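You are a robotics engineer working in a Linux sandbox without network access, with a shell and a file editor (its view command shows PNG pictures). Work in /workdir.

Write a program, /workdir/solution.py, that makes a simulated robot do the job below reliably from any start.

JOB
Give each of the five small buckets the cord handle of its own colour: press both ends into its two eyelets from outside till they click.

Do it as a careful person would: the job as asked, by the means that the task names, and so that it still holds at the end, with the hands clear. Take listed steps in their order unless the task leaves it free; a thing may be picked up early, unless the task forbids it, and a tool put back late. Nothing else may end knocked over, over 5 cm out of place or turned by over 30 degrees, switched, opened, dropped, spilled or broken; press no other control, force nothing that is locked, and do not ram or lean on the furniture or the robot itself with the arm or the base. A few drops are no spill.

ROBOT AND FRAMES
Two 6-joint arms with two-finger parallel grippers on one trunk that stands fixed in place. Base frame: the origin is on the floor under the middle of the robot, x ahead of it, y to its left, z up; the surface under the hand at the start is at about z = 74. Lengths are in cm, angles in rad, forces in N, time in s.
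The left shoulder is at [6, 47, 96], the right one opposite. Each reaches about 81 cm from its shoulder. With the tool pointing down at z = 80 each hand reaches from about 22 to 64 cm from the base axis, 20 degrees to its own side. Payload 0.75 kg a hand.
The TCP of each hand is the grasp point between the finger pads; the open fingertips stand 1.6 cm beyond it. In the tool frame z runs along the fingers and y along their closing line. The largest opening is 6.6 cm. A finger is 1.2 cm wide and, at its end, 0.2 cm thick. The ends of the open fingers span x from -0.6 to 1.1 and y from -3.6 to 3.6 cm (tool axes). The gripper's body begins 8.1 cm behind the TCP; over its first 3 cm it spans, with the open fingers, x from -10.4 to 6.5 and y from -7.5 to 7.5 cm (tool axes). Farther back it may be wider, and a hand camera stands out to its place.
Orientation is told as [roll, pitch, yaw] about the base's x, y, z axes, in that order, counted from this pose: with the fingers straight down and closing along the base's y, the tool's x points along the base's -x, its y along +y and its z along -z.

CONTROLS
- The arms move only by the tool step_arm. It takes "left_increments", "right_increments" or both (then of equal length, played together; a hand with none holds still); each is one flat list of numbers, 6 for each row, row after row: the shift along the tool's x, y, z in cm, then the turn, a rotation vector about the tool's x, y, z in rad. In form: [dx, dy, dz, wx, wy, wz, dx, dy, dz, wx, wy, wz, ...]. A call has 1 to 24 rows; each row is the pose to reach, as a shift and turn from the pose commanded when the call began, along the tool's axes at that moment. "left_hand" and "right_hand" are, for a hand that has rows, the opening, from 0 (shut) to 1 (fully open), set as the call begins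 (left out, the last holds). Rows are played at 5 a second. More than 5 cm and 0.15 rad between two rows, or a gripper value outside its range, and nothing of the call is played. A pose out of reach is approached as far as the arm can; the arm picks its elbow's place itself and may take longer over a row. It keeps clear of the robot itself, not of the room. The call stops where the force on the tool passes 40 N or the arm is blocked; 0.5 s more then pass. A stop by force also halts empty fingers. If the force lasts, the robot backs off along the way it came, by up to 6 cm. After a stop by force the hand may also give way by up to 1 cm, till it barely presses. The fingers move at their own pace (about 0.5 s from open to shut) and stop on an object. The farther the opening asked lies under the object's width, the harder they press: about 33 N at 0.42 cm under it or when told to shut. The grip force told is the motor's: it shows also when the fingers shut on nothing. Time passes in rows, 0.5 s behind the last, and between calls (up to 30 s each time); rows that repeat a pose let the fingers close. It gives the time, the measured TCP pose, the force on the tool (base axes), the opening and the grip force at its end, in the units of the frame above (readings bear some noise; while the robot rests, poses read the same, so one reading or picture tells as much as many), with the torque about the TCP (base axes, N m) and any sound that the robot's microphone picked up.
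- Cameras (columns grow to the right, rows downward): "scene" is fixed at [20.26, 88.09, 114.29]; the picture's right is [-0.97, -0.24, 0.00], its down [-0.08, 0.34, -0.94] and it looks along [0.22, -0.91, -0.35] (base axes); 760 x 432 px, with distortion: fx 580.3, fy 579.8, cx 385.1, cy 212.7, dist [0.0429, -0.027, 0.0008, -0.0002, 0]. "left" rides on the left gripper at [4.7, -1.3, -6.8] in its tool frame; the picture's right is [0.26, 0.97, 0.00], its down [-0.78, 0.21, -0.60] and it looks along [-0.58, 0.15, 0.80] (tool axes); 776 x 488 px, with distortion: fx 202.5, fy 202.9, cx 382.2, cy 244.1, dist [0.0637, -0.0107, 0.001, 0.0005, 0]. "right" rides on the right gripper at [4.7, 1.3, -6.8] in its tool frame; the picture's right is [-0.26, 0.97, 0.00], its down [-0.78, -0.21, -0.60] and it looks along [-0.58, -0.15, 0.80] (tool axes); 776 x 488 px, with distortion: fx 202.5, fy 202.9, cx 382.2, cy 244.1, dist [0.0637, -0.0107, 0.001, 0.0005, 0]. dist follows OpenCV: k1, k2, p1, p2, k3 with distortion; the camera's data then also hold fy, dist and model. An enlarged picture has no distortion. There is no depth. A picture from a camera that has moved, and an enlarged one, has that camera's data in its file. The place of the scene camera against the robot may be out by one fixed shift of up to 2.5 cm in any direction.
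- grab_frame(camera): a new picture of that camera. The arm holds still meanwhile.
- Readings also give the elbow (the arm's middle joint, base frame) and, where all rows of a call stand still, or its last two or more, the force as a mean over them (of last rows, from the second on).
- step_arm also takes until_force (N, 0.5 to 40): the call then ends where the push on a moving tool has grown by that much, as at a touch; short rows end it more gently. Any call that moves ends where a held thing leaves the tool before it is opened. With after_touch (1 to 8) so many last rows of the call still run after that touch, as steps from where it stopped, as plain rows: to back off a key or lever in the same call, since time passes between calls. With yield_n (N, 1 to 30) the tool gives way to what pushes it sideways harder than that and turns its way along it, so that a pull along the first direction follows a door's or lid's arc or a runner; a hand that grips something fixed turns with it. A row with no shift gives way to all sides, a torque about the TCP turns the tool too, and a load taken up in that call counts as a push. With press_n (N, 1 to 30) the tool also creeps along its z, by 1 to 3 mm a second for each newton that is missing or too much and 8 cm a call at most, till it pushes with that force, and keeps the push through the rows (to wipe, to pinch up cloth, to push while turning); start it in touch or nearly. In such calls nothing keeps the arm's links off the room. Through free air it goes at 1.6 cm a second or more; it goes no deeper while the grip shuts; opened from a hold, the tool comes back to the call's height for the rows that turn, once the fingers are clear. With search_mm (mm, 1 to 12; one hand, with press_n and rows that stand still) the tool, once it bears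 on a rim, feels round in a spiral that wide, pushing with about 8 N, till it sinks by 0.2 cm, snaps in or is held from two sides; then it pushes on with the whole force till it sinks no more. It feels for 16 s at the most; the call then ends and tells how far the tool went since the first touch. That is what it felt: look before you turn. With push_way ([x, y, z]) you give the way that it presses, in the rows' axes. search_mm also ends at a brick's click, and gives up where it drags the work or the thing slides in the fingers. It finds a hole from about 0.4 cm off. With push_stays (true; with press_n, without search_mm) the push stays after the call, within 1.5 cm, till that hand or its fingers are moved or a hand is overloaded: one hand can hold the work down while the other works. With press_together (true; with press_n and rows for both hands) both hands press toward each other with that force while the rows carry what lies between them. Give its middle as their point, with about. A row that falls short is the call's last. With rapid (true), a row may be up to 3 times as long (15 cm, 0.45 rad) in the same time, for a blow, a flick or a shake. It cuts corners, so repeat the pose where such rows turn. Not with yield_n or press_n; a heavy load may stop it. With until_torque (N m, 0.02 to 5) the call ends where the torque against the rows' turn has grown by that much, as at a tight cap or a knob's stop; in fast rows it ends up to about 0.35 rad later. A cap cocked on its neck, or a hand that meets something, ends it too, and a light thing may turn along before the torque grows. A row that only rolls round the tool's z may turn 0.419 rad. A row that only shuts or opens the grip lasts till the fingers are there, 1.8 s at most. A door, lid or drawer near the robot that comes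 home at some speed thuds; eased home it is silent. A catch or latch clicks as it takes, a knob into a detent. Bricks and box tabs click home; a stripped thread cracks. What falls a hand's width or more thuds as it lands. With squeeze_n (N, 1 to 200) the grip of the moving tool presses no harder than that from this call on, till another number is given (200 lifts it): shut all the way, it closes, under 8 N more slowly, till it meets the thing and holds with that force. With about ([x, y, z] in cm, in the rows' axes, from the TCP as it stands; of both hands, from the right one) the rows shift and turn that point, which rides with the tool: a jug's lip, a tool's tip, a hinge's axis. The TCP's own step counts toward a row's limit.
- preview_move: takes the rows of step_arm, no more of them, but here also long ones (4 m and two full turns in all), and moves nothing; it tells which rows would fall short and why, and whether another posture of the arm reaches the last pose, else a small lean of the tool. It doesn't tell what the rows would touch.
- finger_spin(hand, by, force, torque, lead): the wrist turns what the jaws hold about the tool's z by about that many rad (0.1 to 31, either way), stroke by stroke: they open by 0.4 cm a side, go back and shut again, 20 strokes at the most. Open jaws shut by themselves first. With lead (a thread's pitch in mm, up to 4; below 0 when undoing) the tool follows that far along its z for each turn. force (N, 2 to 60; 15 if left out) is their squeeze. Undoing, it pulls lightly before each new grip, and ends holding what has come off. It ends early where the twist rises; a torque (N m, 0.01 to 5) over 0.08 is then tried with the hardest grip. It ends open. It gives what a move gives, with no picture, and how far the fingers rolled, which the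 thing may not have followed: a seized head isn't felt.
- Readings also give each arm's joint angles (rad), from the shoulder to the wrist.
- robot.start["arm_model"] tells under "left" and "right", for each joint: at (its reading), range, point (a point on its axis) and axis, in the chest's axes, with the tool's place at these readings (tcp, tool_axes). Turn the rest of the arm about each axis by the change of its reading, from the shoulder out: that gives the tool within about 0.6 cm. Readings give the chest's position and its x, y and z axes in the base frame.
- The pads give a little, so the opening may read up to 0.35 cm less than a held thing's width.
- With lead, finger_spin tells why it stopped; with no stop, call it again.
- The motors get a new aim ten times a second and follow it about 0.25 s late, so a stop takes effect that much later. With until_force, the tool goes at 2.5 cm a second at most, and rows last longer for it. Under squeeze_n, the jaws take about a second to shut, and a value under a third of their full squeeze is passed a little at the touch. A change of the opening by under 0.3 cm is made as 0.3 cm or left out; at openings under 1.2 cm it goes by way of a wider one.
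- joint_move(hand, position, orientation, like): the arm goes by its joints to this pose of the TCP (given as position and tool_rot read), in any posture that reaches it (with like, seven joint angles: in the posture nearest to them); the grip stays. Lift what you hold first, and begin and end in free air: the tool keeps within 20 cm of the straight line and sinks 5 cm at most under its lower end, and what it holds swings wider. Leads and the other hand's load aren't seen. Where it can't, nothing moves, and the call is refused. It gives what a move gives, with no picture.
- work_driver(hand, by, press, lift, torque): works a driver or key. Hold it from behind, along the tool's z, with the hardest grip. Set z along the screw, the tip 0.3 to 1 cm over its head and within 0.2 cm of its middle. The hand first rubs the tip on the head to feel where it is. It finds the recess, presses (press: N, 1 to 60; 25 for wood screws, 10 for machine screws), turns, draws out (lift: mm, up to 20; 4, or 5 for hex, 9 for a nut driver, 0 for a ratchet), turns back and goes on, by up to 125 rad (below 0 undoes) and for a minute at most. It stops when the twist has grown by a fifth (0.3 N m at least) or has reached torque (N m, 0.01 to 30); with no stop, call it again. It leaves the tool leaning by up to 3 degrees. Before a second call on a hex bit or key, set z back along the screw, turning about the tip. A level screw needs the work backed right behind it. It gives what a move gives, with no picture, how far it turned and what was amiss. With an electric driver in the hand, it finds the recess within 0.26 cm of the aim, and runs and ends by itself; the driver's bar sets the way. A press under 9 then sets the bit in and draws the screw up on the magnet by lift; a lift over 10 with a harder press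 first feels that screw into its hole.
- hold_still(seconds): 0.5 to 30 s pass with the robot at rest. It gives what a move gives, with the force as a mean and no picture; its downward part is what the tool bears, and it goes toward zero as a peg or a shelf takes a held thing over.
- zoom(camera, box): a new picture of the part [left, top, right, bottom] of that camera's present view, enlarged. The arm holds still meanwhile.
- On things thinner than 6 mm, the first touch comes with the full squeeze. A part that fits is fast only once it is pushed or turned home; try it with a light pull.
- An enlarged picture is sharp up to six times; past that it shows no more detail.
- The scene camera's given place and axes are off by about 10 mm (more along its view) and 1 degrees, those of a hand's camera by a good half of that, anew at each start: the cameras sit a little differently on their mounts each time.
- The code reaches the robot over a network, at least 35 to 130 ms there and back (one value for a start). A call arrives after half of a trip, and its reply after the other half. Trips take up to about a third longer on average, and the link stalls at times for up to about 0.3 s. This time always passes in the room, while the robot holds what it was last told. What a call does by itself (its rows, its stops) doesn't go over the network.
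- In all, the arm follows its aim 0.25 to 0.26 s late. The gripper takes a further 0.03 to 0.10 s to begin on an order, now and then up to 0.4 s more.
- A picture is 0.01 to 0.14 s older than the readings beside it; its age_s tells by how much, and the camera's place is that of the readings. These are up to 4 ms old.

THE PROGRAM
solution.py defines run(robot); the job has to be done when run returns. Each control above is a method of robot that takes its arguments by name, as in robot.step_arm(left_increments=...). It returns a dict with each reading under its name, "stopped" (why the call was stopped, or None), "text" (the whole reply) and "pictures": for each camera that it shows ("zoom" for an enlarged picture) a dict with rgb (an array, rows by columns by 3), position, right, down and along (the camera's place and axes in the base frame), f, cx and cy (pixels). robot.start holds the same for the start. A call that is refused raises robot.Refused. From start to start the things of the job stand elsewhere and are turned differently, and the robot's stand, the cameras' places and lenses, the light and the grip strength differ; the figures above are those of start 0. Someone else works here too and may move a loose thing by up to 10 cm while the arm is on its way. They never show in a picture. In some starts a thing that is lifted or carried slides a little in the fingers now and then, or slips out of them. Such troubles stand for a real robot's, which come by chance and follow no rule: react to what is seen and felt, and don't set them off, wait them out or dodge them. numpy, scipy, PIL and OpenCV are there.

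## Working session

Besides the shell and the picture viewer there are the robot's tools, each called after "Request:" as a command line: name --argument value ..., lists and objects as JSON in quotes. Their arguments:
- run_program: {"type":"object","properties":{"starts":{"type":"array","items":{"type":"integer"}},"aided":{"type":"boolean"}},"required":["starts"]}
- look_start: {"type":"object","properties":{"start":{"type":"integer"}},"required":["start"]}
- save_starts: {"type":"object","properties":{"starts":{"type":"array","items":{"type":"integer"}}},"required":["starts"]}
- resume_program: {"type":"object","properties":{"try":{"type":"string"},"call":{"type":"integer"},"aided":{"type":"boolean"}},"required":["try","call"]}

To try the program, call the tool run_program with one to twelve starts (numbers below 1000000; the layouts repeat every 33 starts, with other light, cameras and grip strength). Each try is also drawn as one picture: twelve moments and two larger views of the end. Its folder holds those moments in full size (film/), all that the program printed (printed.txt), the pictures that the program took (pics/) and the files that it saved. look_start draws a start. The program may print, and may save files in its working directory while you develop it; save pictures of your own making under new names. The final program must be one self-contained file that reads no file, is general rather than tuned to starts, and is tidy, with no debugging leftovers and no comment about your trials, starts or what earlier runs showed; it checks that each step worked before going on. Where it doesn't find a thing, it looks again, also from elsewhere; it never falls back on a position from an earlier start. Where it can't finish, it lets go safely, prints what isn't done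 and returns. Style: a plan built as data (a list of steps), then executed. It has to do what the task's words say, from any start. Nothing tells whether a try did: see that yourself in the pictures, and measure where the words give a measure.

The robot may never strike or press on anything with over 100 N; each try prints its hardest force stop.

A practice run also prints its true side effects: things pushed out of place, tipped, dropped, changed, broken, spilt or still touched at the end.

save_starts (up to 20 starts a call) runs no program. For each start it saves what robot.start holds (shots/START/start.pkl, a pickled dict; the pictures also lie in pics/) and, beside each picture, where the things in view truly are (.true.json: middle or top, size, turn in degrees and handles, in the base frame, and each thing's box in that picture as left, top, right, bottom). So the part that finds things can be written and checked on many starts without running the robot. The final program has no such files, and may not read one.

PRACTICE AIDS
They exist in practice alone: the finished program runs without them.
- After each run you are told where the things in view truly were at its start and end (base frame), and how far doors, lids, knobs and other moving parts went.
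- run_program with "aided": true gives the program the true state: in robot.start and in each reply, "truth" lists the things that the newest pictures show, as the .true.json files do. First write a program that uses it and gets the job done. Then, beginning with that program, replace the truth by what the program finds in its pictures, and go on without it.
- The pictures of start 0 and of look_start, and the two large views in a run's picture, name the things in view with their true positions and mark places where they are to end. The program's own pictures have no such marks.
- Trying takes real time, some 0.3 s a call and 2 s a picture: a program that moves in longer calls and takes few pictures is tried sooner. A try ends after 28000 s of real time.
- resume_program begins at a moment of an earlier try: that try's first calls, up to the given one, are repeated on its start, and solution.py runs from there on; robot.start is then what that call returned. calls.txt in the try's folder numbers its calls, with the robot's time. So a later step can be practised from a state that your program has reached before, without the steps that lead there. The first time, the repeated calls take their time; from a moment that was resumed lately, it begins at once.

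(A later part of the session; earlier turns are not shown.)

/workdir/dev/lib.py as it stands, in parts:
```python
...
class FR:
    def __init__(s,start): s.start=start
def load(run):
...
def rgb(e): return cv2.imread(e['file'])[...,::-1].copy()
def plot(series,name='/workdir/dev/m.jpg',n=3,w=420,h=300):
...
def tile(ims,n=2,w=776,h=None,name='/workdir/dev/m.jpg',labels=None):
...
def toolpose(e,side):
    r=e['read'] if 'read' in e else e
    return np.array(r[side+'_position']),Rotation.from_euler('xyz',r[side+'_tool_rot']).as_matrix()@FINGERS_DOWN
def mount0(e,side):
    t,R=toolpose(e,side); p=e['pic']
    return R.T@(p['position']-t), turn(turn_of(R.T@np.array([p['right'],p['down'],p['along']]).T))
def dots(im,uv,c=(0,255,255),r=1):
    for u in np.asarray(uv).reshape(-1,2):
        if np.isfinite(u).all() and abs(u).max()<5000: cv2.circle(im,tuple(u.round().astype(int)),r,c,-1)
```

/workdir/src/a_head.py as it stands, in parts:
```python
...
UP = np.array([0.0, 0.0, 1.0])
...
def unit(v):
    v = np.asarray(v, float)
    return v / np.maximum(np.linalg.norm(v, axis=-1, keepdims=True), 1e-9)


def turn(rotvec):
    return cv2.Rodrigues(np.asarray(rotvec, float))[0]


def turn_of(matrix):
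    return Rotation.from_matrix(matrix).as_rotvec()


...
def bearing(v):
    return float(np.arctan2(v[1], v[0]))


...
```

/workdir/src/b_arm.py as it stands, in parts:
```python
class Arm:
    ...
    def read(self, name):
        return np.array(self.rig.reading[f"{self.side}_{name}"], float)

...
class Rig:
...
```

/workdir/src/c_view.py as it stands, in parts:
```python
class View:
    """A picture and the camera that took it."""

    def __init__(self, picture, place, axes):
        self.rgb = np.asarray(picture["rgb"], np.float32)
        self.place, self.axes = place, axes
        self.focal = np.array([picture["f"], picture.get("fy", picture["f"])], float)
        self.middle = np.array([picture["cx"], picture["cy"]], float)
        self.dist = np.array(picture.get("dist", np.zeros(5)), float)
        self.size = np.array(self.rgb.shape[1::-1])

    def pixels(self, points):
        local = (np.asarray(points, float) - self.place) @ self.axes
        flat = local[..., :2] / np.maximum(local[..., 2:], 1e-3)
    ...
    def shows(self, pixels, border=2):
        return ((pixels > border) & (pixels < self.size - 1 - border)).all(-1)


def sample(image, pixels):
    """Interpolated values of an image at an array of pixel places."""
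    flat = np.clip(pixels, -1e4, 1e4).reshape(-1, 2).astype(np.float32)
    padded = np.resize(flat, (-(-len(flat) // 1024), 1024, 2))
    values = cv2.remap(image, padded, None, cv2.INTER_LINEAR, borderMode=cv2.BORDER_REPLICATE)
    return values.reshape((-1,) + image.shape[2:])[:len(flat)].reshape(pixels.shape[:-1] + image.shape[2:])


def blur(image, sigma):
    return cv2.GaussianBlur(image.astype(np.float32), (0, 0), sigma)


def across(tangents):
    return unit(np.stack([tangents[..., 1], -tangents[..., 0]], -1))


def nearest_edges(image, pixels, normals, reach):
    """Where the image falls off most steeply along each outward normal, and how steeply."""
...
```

Request:
run_program --starts '[0,1,2,10]'

```text
start 0: the program ran to its end; ended at 130 s after 127 calls; force stops 0; side effects: none; picture: runs/007_start0/film.png
truly, at the start (base frame, cm): cord handle middle [31.6, -5.0, 74.3]; cord end middle [29.0, -13.3, 74.6], turned -2.0 degrees; cord end middle [33.6, -13.5, 74.6], turned 178.0 degrees; cord handle middle [32.6, -22.9, 74.3]; cord end middle [27.8, -30.1, 74.6], turned -16.0 degrees; cord end middle [32.3, -31.6, 74.6], turned 160.0 degrees; cord handle middle [31.4, 12.8, 74.3]; cord end middle [30.3, 21.5, 74.6], turned -6.0 degrees; cord end middle [35.0, 20.8, 74.6], turned 169.0 degrees; cord handle middle [30.3, 25.8, 74.3]; cord end middle [27.6, 34.1, 74.6], turned 4.0 degrees; cord end middle [32.4, 34.3, 74.6], turned 179.0 degrees; cord handle middle [36.1, -9.4, 74.3]; cord end middle [31.4, -2.0, 74.6], turned 18.0 degrees; cord end middle [36.1, -0.6, 74.6], turned -166.0 degrees; small bucket middle [51.1, 17.9, 79.4], turned -99.0 degrees
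truly, at the end (base frame, cm): cord handle middle [31.6, -5.0, 74.3]; cord end middle [29.0, -13.3, 74.6], turned -2.0 degrees; cord end middle [33.6, -13.5, 74.6], turned 178.0 degrees; cord handle middle [32.6, -22.9, 74.3]; cord end middle [27.8, -30.1, 74.6], turned -16.0 degrees; cord end middle [32.3, -31.6, 74.6], turned 160.0 degrees; cord handle middle [31.4, 12.8, 74.3]; cord end middle [30.3, 21.5, 74.6], turned -6.0 degrees; cord end middle [35.0, 20.8, 74.6], turned 169.0 degrees; cord handle middle [30.3, 25.8, 74.3]; cord end middle [27.6, 34.1, 74.6], turned 4.0 degrees; cord end middle [32.4, 34.3, 74.6], turned 179.0 degrees; cord handle middle [36.1, -9.4, 74.3]; cord end middle [31.4, -2.0, 74.6], turned 18.0 degrees; cord end middle [36.1, -0.6, 74.6], turned -166.0 degrees; small bucket middle [44.5, -33.7, 79.4], turned -111.0 degrees

start 1: the program ran to its end; ended at 117 s after 127 calls; force stops 0; side effects: none; picture: runs/007_start1/film.png
truly, at the start (base frame, cm): cord handle middle [45.9, -12.2, 74.3]; cord end middle [42.5, -19.3, 74.6], turned -25.0 degrees; cord end middle [46.7, -21.3, 74.6], turned 155.0 degrees; cord handle middle [32.8, -24.6, 74.3]; cord end middle [35.3, -32.9, 74.6], turned 35.0 degrees; cord end middle [39.3, -30.3, 74.6], turned -150.0 degrees; cord handle middle [45.3, 25.7, 74.3]; cord end middle [38.6, 31.3, 74.6], turned 38.0 degrees; cord end middle [42.5, 34.0, 74.6], turned -148.0 degrees; cord handle middle [37.5, 35.6, 74.3]; cord end middle [38.3, 43.5, 74.6], turned -5.0 degrees; cord end middle [43.1, 42.9, 74.6], turned 170.0 degrees; cord handle middle [37.0, -3.8, 74.3]; cord end middle [33.6, 4.2, 74.6], turned 9.0 degrees; cord end middle [38.3, 4.8, 74.6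], turned -175.0 degrees; small bucket middle [58.7, 28.9, 79.4], turned -106.0 degrees
truly, at the end (base frame, cm): cord handle middle [45.9, -12.2, 74.3]; cord end middle [42.5, -19.3, 74.6], turned -25.0 degrees; cord end middle [46.7, -21.3, 74.6], turned 155.0 degrees; cord handle middle [32.8, -24.6, 74.3]; cord end middle [35.3, -32.9, 74.6], turned 35.0 degrees; cord end middle [39.3, -30.3, 74.6], turned -150.0 degrees; cord handle middle [45.3, 25.7, 74.3]; cord end middle [38.6, 31.3, 74.6], turned 38.0 degrees; cord end middle [42.5, 34.0, 74.6], turned -148.0 degrees; cord handle middle [37.5, 35.6, 74.3]; cord end middle [38.3, 43.5, 74.6], turned -5.0 degrees; cord end middle [43.1, 42.9, 74.6], turned 170.0 degrees; cord handle middle [37.0, -3.8, 74.3]; cord end middle [33.6, 4.2, 74.6], turned 9.0 degrees; cord end middle [38.3, 4.8, 74.6], turned -175.0 degrees; small bucket middle [57.4, -29.1, 79.4], turned -96.0 degrees

start 2: the program ran to its end; ended at 120 s after 127 calls; force stops 0; side effects: none; picture: runs/007_start2/film.png
truly, at the start (base frame, cm): cord handle middle [30.8, 1.7, 74.3]; cord end middle [22.7, -2.8, 74.6], turned -20.0 degrees; cord end middle [27.2, -4.4, 74.6], turned 158.0 degrees; cord handle middle [27.7, -15.9, 74.3]; cord end middle [26.9, -24.6, 74.6], turned 13.0 degrees; cord end middle [31.6, -23.7, 74.6], turned -171.0 degrees; cord handle middle [35.1, 11.8, 74.3]; cord end middle [30.3, 19.0, 74.6], turned 20.0 degrees; cord end middle [34.9, 20.5, 74.6], turned -164.0 degrees; cord handle middle [30.0, 27.8, 74.3]; cord end middle [30.5, 36.5, 74.6], turned -18.0 degrees; cord end middle [35.0, 34.9, 74.6], turned 159.0 degrees; cord handle middle [23.2, 3.9, 74.3]; cord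 end middle [24.7, 12.5, 74.6], turned -27.0 degrees; cord end middle [29.2, 10.2, 74.6], turned 153.0 degrees; small bucket middle [53.0, -10.1, 79.4], turned -84.0 degrees
truly, at the end (base frame, cm): cord handle middle [30.8, 1.7, 74.3]; cord end middle [22.7, -2.8, 74.6], turned -20.0 degrees; cord end middle [27.2, -4.4, 74.6], turned 158.0 degrees; cord handle middle [27.7, -15.9, 74.3]; cord end middle [26.9, -24.6, 74.6], turned 13.0 degrees; cord end middle [31.6, -23.7, 74.6], turned -171.0 degrees; cord handle middle [35.1, 11.8, 74.3]; cord end middle [34.9, 20.5, 74.6], turned -164.0 degrees; cord end middle [35.0, 34.9, 74.6], turned 159.0 degrees; cord handle middle [23.2, 3.9, 74.3]; cord end middle [24.7, 12.5, 74.6], turned -27.0 degrees; cord end middle [29.2, 10.2, 74.6], turned 153.0 degrees; small bucket middle [50.3, 41.8, 79.4], turned -69.0 degrees; small bucket middle [53.2, -26.0, 79.4], turned -110.0 degrees; small bucket middle [53.2, 23.1, 79.4], turned -79.0 degrees; small bucket middle [46.5, 8.0, 79.4], turned -86.0 degrees

start 10: the program ran to its end; ended at 125 s after 127 calls; force stops 0; side effects: none; picture: runs/007_start10/film.png
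truly, at the start (base frame, cm): cord handle middle [33.2, -12.1, 74.3]; cord end middle [34.9, -20.5, 74.7], turned 33.0 degrees; cord end middle [39.6, -18.4, 74.6], turned 26.0 degrees; cord handle middle [38.6, -18.7, 74.7]; cord end middle [32.0, -16.7, 74.7], turned 25.0 degrees; cord end middle [40.2, -27.5, 74.6], turned 13.0 degrees; cord handle middle [50.8, 8.0, 74.2]; cord end middle [52.2, 14.7, 74.6], turned 2.0 degrees; cord end middle [57.0, 14.9, 74.6], turned 152.0 degrees; cord handle middle [35.8, 28.3, 74.3]; cord end middle [34.4, 36.9, 74.6], turned -5.0 degrees; cord end middle [39.2, 36.3, 74.6], turned 170.0 degrees; cord handle middle [36.5, -3.5, 74.3]; cord end middle [33.5, 4.6, 74.6], turned 8.0 degrees; cord end middle [38.3, 5.0, 74.6], turned -179.0 degrees; small bucket middle [55.6, -11.7, 79.4], turned -89.0 degrees
truly, at the end (base frame, cm): cord handle middle [33.2, -12.1, 74.3]; cord end middle [34.9, -20.5, 74.7], turned 33.0 degrees; cord end middle [39.6, -18.4, 74.6], turned 26.0 degrees; cord handle middle [38.6, -18.7, 74.7]; cord end middle [32.0, -16.7, 74.7], turned 25.0 degrees; cord end middle [40.2, -27.5, 74.6], turned 13.0 degrees; cord handle middle [50.8, 8.0, 74.2]; cord end middle [52.2, 14.7, 74.6], turned 2.0 degrees; cord end middle [57.0, 14.9, 74.6], turned 152.0 degrees; cord handle middle [35.8, 28.3, 74.3]; cord end middle [34.4, 36.9, 74.6], turned -5.0 degrees; cord end middle [39.2, 36.3, 74.6], turned 170.0 degrees; cord handle middle [36.5, -3.5, 74.3]; cord end middle [33.5, 4.6, 74.6], turned 8.0 degrees; cord end middle [38.3, 5.0, 74.6], turned -179.0 degrees; small bucket middle [51.1, 40.7, 79.4], turned -52.0 degrees
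```

```bash
cd /workdir; grep -h skip runs/007*/log.txt; cd dev; cat > t2.py <<'E'
from lib import *
d=load('007_start1'); P=d['pics']
ids=[0,1,2,3,4,9]
tile([rgb(P[i]) for i in ids],3,500,labels=ids)
E
python3 t2.py
```

```text
(no output)
```

View /workdir/dev/m.jpg

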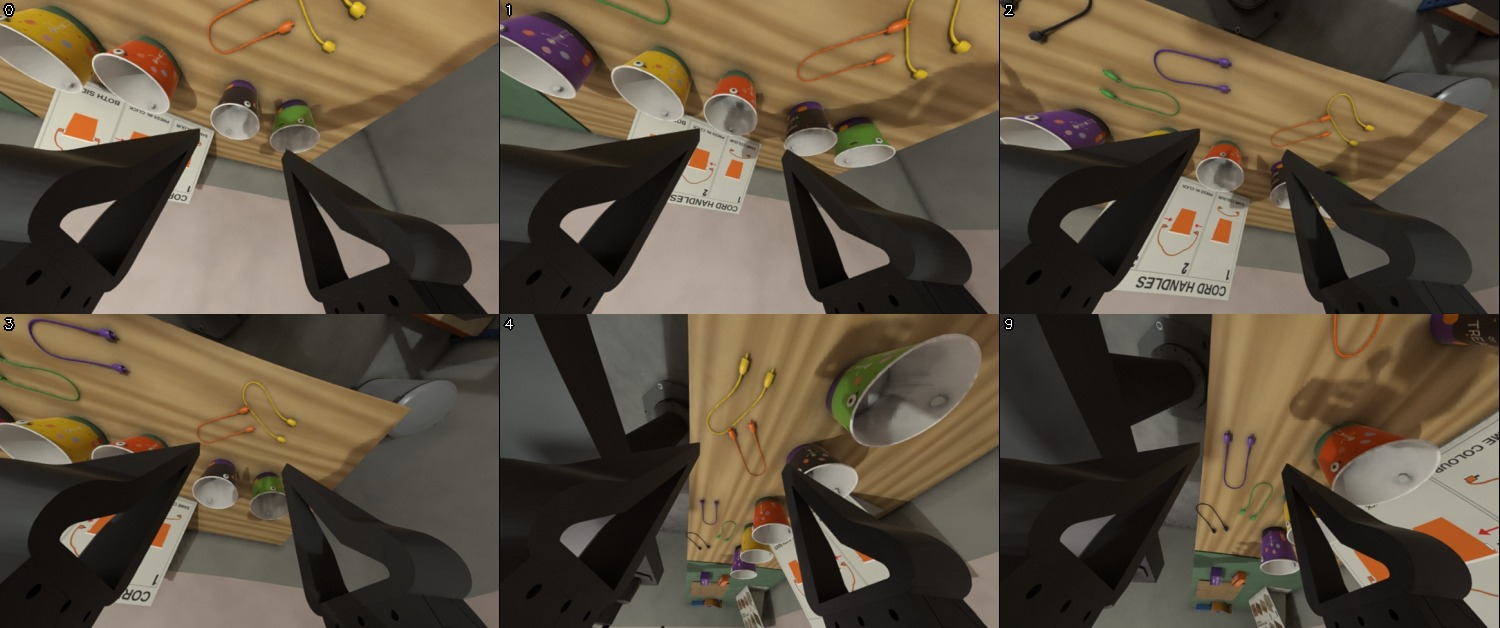

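```bash
cd /workdir; cat > src/d_see.py <<'E'

TABLE_Z = 74.0
RIM_HEIGHT, RIM_RADIUS = 10.6, 5.9
FINGER_EDGE = np.array([[1.02, 1.317, -1.0], [0.5, 0.156, 1.6], [0.5, 0.0, 1.6], [-0.5, 0.0, 1.6], [-1.41, 0.252, -1.0]])
FINGER_HULL = np.array([[0.6, -0.08, 1.7], [-0.6, -0.08, 1.7], [0.6, 0.3, 1.7], [1.7, 2.6, -3.0], [1.9, 4.0, -3.2], [2.1, 5.2, -4.4],
                        [2.4, 7.5, -6.5], [2.4, -0.1, -7.5], [-3.2, 0.3, -7.0], [-3.2, 0.0, -10.0], [-3.2, 7.5, -10.0]])


def finger_outline(view, width):
    """Pixels and outward normals along the edges of both open fingers; the view is in tool axes."""
    points, tangents = [], []
    for side in (-1, 1):
        corners = (FINGER_EDGE + [0, width / 2, 0]) * [1, side, 1]
        for a, b, count in zip(corners, corners[1:], (12, 1, 5, 12)):
            points.append(a + np.outer((np.arange(count) + 0.5) / count, b - a))
            tangents.append(np.tile(side * unit(a - b), (count, 1)))
    points, tangents = np.vstack(points), np.vstack(tangents)
    pixels = view.pixels(points)
    return points, pixels, across(view.pixels(points + 0.01 * tangents) - pixels)


def fit_mount(pictures, place, axes, width):
    """The camera's true seat on the hand, from the fingers in some pictures of one field of view."""
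    view = View(pictures[0], place, axes)
    images = [blur(picture["rgb"], 0.6) for picture in pictures]
    dark = -np.sqrt(np.mean([2 * image.max(2) - image.min(2) for image in images], 0) + 10)
    scale = view.focal[0] / 200
    points, _, normals = finger_outline(view, width)
    shifts = np.mgrid[-1.8:1.8:0.12, -1.8:1.8:0.12, -1.8:1.8:0.12].reshape(3, -1).T
    pixels, soft = view.pixels(points - shifts[:, None]), blur(dark, scale)
    score = np.minimum(sample(soft, pixels - 2 * scale * normals) - sample(soft, pixels + 2 * scale * normals), 3)
    guess = np.r_[shifts[score.mean(1).argmax()], 0, 0, 0]

    def outline(x):
        view.place, view.axes = place + x[:3], turn(x[3:]) @ axes
        return finger_outline(view, width)[1:]

    for reach in (5 * scale, 3 * scale, 2):
        pixels, normals = outline(guess)
        edges, _ = nearest_edges(dark, pixels, normals, reach)
        fit = least_squares(lambda x: np.r_[3 * ((outline(x)[0] - edges) * normals).sum(1), x[:3], 200 * x[3:]], guess, loss="soft_l1")
        guess = fit.x
    return place + guess[:3], turn(guess[3:]) @ axes, np.mean(np.abs(fit.fun) < 3)


def finger_mask(picture, place, axes, width):
    """Where the hand's own fingers stand in its picture."""
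    view = View(picture, place, axes)
    mask = np.zeros(view.rgb.shape[:2], np.uint8)
    parts = np.linspace(0, 1, 12)[:, None, None, None]
    for side in (-1, 1):
        corners = (FINGER_HULL + [0, width / 2, 0]) * [1, side, 1]
        points = (corners * parts + corners[:, None] * (1 - parts)).reshape(-1, 3)
        points = points[(points - place) @ axes[:, 2] > 0.7]
        cv2.fillConvexPoly(mask, cv2.convexHull(view.pixels(points).round().astype(np.int32)), 1)
    return mask > 0


def tint(rgb):
    """Colour without brightness: log ratios of red to green and of green to blue."""
    logs = np.log(np.asarray(rgb, np.float32) + 12)
    return logs[..., :2] - logs[..., 1:]


def plan_grid(low, high, step, level):
    x, y = np.meshgrid(np.arange(low[0], high[0], step), np.arange(low[1], high[1], step), indexing="ij")
    return np.stack([x, y, np.full_like(x, level)], -1)


def circle(centre, radius, count=48):
    angles = np.arange(count) * 2 * np.pi / count
    outward = np.stack([np.cos(angles), np.sin(angles), 0 * angles], -1)
    return centre + radius * outward, outward


def rim_outline(view, centre, radius=RIM_RADIUS):
    points, outward = circle(centre, radius)
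    pixels = view.pixels(points)
    return pixels, across(view.pixels(points - 0.01 * np.cross(UP, outward)) - pixels)


def rim_edges(view, centre, reach, radius=RIM_RADIUS):
    pixels, normals = rim_outline(view, centre, radius)
    edges, strength = nearest_edges(view.white, pixels, normals, reach)
    good = view.clear(edges + 2 * normals) & view.clear(edges - 2 * normals) & (strength > 0.7)
    return edges, normals, good


def find_rims(view, wood, low=(20, -65), high=(75, 65)):
    """Middles of the white bucket mouths in a view from above, best first."""
    step = 0.2
    grid = plan_grid(np.array(low) - 7, np.array(high) + 7, step, TABLE_Z + RIM_HEIGHT)
    pixels = view.pixels(grid)
    seen = view.clear(pixels) & (unit(view.place - grid)[..., 2] > 0.3)
    white = blur(sample(view.white, pixels), 1.0)
    grey = np.linalg.norm(tint(sample(view.rgb, pixels)) - wood - GREY, axis=-1) < 0.19
    slope = np.stack(np.gradient(white), -1) * ndimage.binary_erosion(seen, iterations=2)[..., None]
    slope *= ndimage.binary_dilation(grey, iterations=3)[..., None]
    steep = np.linalg.norm(slope, axis=-1)
    radii = RIM_RADIUS * np.array([0.88, 0.94, 1.0, 1.06, 1.12])
    votes = np.zeros((len(radii),) + white.shape, np.float32)
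    for outward in circle(0, 1, 36)[1][:, :2]:
        fall = -slope @ outward
        edge = cv2.dilate((np.clip(fall / 0.25, 0, 1) * (fall > 0.9 * steep)).astype(np.float32), np.ones((3, 3)))
        for layer, radius in zip(votes, radii):
            layer += np.roll(edge, tuple(np.round(-outward * radius / step).astype(int)), (0, 1)) / 36
    inside = cv2.blur((grey & seen).astype(np.float32), (35, 35))
    best = blur(votes.max(0), 0.7) * (inside > 0.55)
    found = []
    while best.max() > 0.5:
        cell = np.unravel_index(best.argmax(), best.shape)
        found.append((grid[cell], radii[votes[:, cell[0], cell[1]].argmax()], float(best[cell])))
        best[np.linalg.norm(grid - grid[cell], axis=-1) < 9] = 0
    return found


GREY = np.array([-0.15, -0.33])

E
python3 - <<'E'
s=open('/workdir/src/c_view.py').read()
s=s.replace("""    def __init__(self, picture, place, axes):""","""    def __init__(self, picture, place, axes, hidden=None):""")
s=s.replace("""        self.size = np.array(self.rgb.shape[1::-1])
""","""        self.size = np.array(self.rgb.shape[1::-1])
        self.hidden = np.zeros(self.rgb.shape[:2], np.float32) if hidden is None else hidden.astype(np.float32)
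        self.white = np.sqrt(blur(self.rgb, 0.6).min(2))
""")
s=s.replace("""

def sample(""","""
    def clear(self, pixels):
        return self.shows(pixels) & (sample(self.hidden, pixels) < 0.01)


def sample(""",1)
open('/workdir/src/c_view.py','w').write(s)
E
cd dev; cat > t6.py <<'E'
from lib import *
import time
ims=[];MM={}
for run in ('007_start0','007_start1','007_start2','007_start10'):
    d=load(run);P=d['pics']
    for side,o in (('left',0),('right',31)):
        pics=[dict(e['pic'],rgb=rgb(e)) for e in P[o:o+31]]
        c0,A0=mount0(P[o],side); t=time.time()
        c,A,q=fit_mount(pics[:5],c0,A0,6.6); c2,A2,q2=fit_mount(pics[30:],c0,A0,6.6); c3,A3,q3=fit_mount(pics[:30],c0,A0,6.6)
        tip=np.array([0,0,1.6])
        print(run,side,(c-c0).round(2),q.round(2),q2.round(2),(turn_of(A@A0.T)*57).round(1),(turn_of(A2@A0.T)*57).round(1),'tipdiff',((tip-c)@A-(tip-c2)@A2).round(3),((tip-c3)@A3-(tip-c2)@A2).round(3),round(time.time()-t,1))
        MM[run,side]=(c2,A2)
        for i in range(5):
            tp,R=toolpose(P[o+i],side); v=View(pics[i],tp+R@c2,R@A2,finger_mask(pics[i],c2,A2,6.6))
            t=time.time(); F=find_rims(v,np.array([.18,.35])); print('   ',i,[(f[0][:2].round(1).tolist(),round(f[2],2)) for f in F])
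            if i==(0 if side=='left' else 4):
                im=v.rgb.copy(); im[...,2]+=60*v.hidden
                for f in F: dots(im,rim_outline(v,f[0],f[1])[0],(255,0,0))
                ims.append(im.clip(0,255))
pickle.dump(MM,open('mm.pkl','wb'))
tile(ims[:6],3,500)
E
python3 t6.py | cut -c1-170 | head -26
```

```text
007_start0 left [ 0.71 -0.13 -0.57] 1.0 0.92 [ 0.   0.1 -0.5] [-0.  -0.  -0.5] tipdiff [-0.017  0.031 -0.076] [-0.013  0.033 -0.083] 1.9
    0 [([52.0, 17.6], 1.0), ([47.4, 38.8], 1.0), ([52.4, 2.6], 0.83)]
    1 [([52.8, 2.4], 1.0), ([47.6, 39.0], 1.0), ([52.4, 17.8], 0.99), ([56.4, -17.0], 0.98), ([67.2, 13.0], 0.58)]
    2 [([53.6, 17.8], 0.77), ([47.0, 39.2], 0.57), ([67.2, 13.4], 0.57), ([53.0, 3.6], 0.53)]
    3 [([47.2, 38.8], 0.83), ([28.0, 58.6], 0.5)]
    4 [([51.2, 4.0], 0.98), ([46.6, 38.6], 0.95), ([50.6, 17.8], 0.72), ([54.2, -13.4], 0.66), ([13.4, 34.4], 0.52)]
007_start0 right [ 0.34 -0.68 -0.8 ] 1.0 0.95 [-0.1  0.1  0.4] [-0.   0.1  0.5] tipdiff [-0.011  0.021 -0.07 ] [-0.014  0.023 -0.071] 2.1
    0 [([55.6, -15.8], 0.87), ([43.2, -32.8], 0.78), ([55.2, 5.6], 0.63)]
    1 [([51.0, 2.6], 1.0), ([40.8, -31.6], 0.99), ([52.2, -16.0], 0.85), ([52.2, 18.4], 0.72), ([63.0, -0.4], 0.64), ([63.0, -14.4], 0.61)]
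    2 [([52.8, -16.2], 0.68), ([41.2, -32.6], 0.68)]
    3 [([43.4, -33.0], 1.0)]
    4 [([44.4, -32.6], 0.86), ([56.8, 8.8], 0.62)]
007_start1 left [ 0.38  0.06 -0.25] 1.0 0.92 [-0.1  0.1  0.1] [-0.1  0.1  0. ] tipdiff [-0.019  0.016 -0.054] [-0.014  0.017 -0.056] 2.0
    0 [([59.4, 29.4], 1.0), ([57.0, 8.6], 0.95), ([60.2, 45.8], 0.85), ([57.0, -7.0], 0.63)]
    1 [([60.8, 47.0], 1.0), ([57.8, -8.2], 0.93), ([57.6, 8.2], 0.85), ([60.0, 30.0], 0.76), ([58.6, -28.2], 0.66), ([68.8, 13.8], 0.52)]
    2 [([57.4, 8.6], 0.93), ([68.8, 13.8], 0.58)]
    3 [([59.0, 29.4], 1.0), ([60.2, 45.4], 0.68)]
    4 [([59.2, 44.8], 1.0), ([55.6, -5.8], 1.0), ([55.4, 9.0], 0.73), ([13.4, 34.2], 0.54)]
007_start1 right [-0.33  0.01 -0.21] 1.0 0.68 [-0.3 -0.1  0.2] [-1.2  0.3 -0.2] tipdiff [ 0.159  0.11  -0.684] [ 0.153  0.114 -0.69 ] 1.9
    0 [([55.8, -6.6], 0.99), ([57.2, -28.0], 0.94), ([55.6, 10.0], 0.56)]
    1 [([55.2, 9.4], 1.0), ([57.4, -28.0], 0.79), ([56.4, -7.2], 0.7), ([57.0, 30.6], 0.63)]
    2 [([56.8, -6.8], 0.67), ([58.4, -25.8], 0.59)]
    3 [([57.6, -27.4], 0.71)]
    4 [([56.0, -5.6], 0.94), ([55.2, 11.8], 0.78)]
007_start2 left [-1.09 -0.45  0.33] 1.0 0.91 [-0.2 -0.1 -0.2] [-0.1 -0.2 -0.2] tipdiff [-0.021  0.034 -0.07 ] [-0.017  0.032 -0.069] 1.9
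    0 [([51.0, 41.6], 1.0), ([53.2, 22.8], 0.89), ([61.2, 30.2], 0.51)]
```

View /workdir/dev/m.jpg

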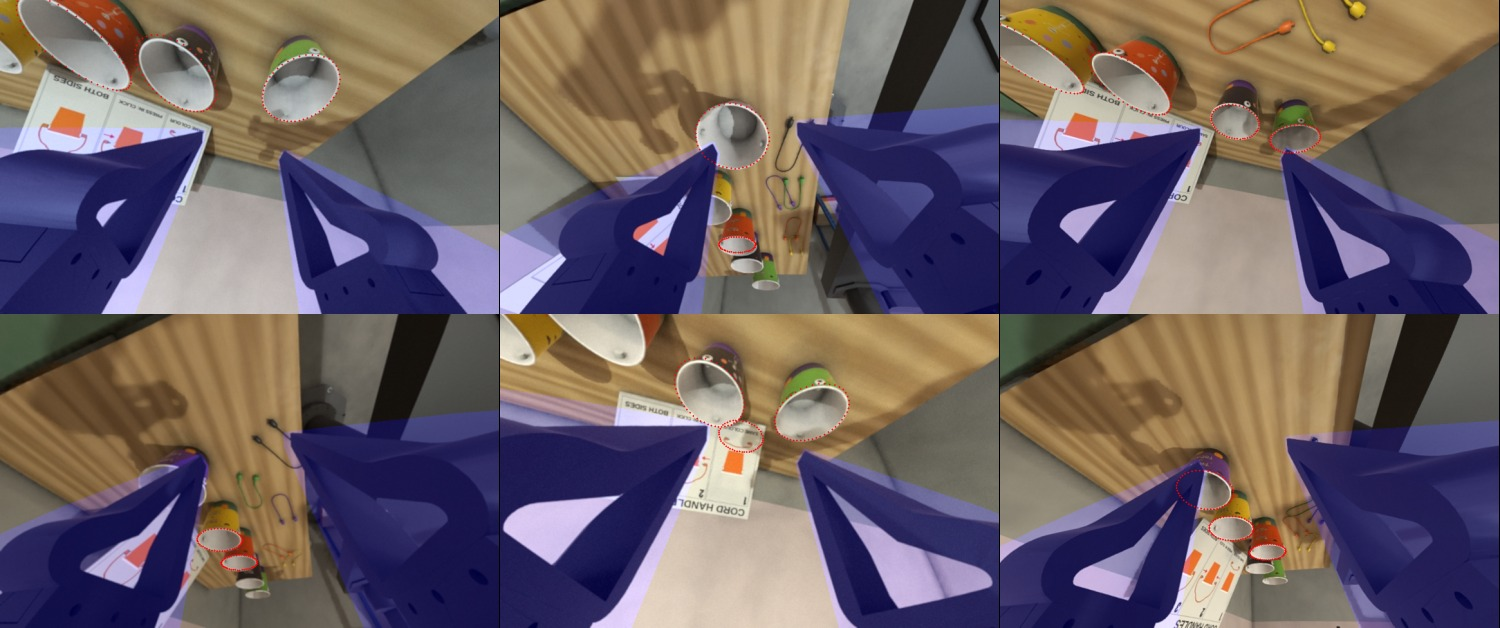

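```bash
cd /workdir; sed -i 's/self.middle = np.array(\[picture\["cx"\], picture\["cy"\]\], float)/self.middle = np.array([picture["cx"], picture["cy"]], float) - 0.5/' src/c_view.py
sed -i 's/        edges, _ = nearest_edges(dark, pixels, normals, reach)/        edges = nearest_edges(dark, pixels, normals, reach)[0] + 0.4 * normals/' src/d_see.py
sed -i 's/^FINGER_EDGE = .*/FINGER_EDGE = np.array([[1.03, 1.32, -1.0], [0.505, 0.16, 1.6], [0.505, -0.005, 1.6], [-0.5, -0.005, 1.6], [-1.41, 0.247, -1.0]])/' src/d_see.py
cd dev; cat >> lib.py <<'E'
def truth0(n,name='cord end'):
    T={}
    for c in ('scene','left','right'):
        for t in json.load(open(f'/workdir/shots/{n%33}/pics/000_{c}.true.json'))['things']:
            if t['name']==name: T[tuple(t['centre'])]=t
    return list(T.values())
E
cat > t7.py <<'E'
from lib import *
cols=dict(green=(-.7,.35),orange=(.5,.4),yellow=(0,.8),purple=(.17,-.95))
OUT={}
for run,n in (('007_start0',0),('007_start1',1),('007_start10',10)):
    d=load(run);P=d['pics']; rig=Rig(FR(d['start'])); E=np.array([t['centre'] for t in truth0(n)]); E[:,2]=74.65; E[:,1]-=np.where(E[:,1]>-8,.25,-.25)
    V=[];F=[]
    for side,o in (('left',0),('right',31)):
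        arm=getattr(rig,side); pics=[dict(e['pic'],rgb=rgb(e)) for e in P[o:o+30]]
        c,A,q=fit_mount(pics[:8],*mount0(P[o],side),6.6); fm=finger_mask(pics[0],c,A,6.6)
        for i in range(30):
            t,R=toolpose(P[o+i],side); Z=turn([0,0,bearing(t-arm.shoulder)])
            x=np.r_[Z@([0,.4,.4] if o==0 else [.3,-.6,.1]),Z@np.radians([-3,1.5,1] if o==0 else [-2.8,.3,4.9])]
            v=View(pics[i],t,R,fm); v.x=x; v.Z=Z; v.id=(side,i); v.e=P[o+i]
            def setp(x,v=v,t=t,R=R,c=c,A=A): Rn=turn(x[3:])@R; v.place,v.axes=t+x[:3]+Rn@c,Rn@A
            v.setp=setp; setp(x)
            if i<5: F+=[f[0] for f in find_rims(v,np.array([.18,.35])) if f[2]>.75]
            G=plan_grid((20,-45),(60,50),.1,74.65); uv=v.pixels(G); oo=(tint(sample(v.rgb,uv))-[.18,.35])*v.clear(uv)[...,None]; v.obs=[]
            for q in cols.values():
                q=np.array(q); m=((oo@q)/(q@q)>.55)&(unit(oo)@unit(q)>.93)
                m=cv2.morphologyEx(m.astype(np.uint8),cv2.MORPH_OPEN,cv2.getStructuringElement(2,(9,9))); nn,lab,st,cen=cv2.connectedComponentsWithStats(m)
                for (cx,cy),s in zip(cen[1:],st[1:]):
                    p=np.array([20+cy*.1,-45+cx*.1,74.65]); k=np.linalg.norm(E-p,axis=1)
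                    if 170<s[4]<500 and k.min()<1.8: v.obs.append(np.r_[E[k.argmin()],v.pixels(p)])
            v.obs=np.array(v.obs).reshape(-1,5); v.rgb=None; V.append(v)
    B=[]
    for f in F:
        g=[h for h in F if np.linalg.norm(h-f)<5]
        if all(np.linalg.norm(b-f)>8 for b in B): B.append(np.median(g,0))
    B=np.array(B); rad=5.9
    for reach in (8,6,4,3,2,2,2):
        for v in V:
            v.setp(v.x); v.ed=[rim_edges(v,b,reach,rad) for b in B]
            v.ed=[(e,nn,g&(g.sum()>15)&(unit(v.place-b)[2]>.25)) for (e,nn,g),b in zip(v.ed,B)]
            def rr(B,rad,v=v): return np.concatenate([((v.pixels(circle(b,rad)[0])-e)*nn).sum(1)[g] for b,(e,nn,g) in zip(B,v.ed)])
            v.rr=rr
            def r(x): v.setp(x); return np.r_[2*rr(B,rad),2*(v.pixels(v.obs[:,:3])-v.obs[:,3:]).ravel(),(x-v.x)*[.1,.1,.1,1,1,1]]
            o=least_squares(r,v.x,loss='soft_l1' if reach>3 else 'cauchy'); v.x=o.x; v.o=o; v.setp(v.x)
        o=least_squares(lambda y:2*np.concatenate([v.rr(np.c_[y[2:].reshape(-1,2),np.full(len(B),y[1])],y[0]) for v in V]),np.r_[rad,B[0,2],B[:,:2].ravel()],loss='cauchy')
        B[:,:2]=o.x[2:].reshape(-1,2)
        if reach<4: rad=o.x[0]; B[:,2]=o.x[1]
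    print(run,rad,B.round(2).tolist())
    for v in V:
        sd=np.sqrt(np.diag(np.linalg.inv(v.o.jac.T@v.o.jac)))
        OUT[(n,)+v.id]=(v.x,v.Z,sd,v.e['read'],d['start'])
pickle.dump(OUT,open('err.pkl','wb'))
S=[]
for j in range(6):
    sets=[]
    for side in ('left','right'):
        for n in (0,1,10):
            I=[i for i in range(30) if OUT[n,side,i][2][3:].max()<.012]
            sets.append(([i+(35 if side=='right' else 0) for i in I],[np.r_[OUT[n,side,i][1].T@OUT[n,side,i][0][:3],57.3*OUT[n,side,i][1].T@OUT[n,side,i][0][3:]][j] for i in I]))
    S.append((['dx','dy','dz','rx','ry','rz'][j],sets))
plot(S,w=520)
E
time python3 t7.py
```

```text
007_start0 5.96514434969865 [[46.43, 38.4, 84.57], [51.28, 17.78, 84.57], [51.89, 2.48, 84.57], [55.19, -16.1, 84.57], [44.71, -33.56, 84.57]]
007_start1 5.991951262661333 [[58.15, 29.34, 84.57], [56.36, 8.32, 84.57], [58.42, 45.01, 84.57], [56.37, -7.79, 84.57], [58.32, -28.15, 84.57]]
007_start10 5.974813007106774 [[50.14, 40.34, 84.58], [58.75, 24.13, 84.58], [57.51, 2.44, 84.58], [57.35, -12.17, 84.58], [61.45, -30.09, 84.58]]
real	1m31.916s
user	1m49.696s
sys	0m1.815s
```

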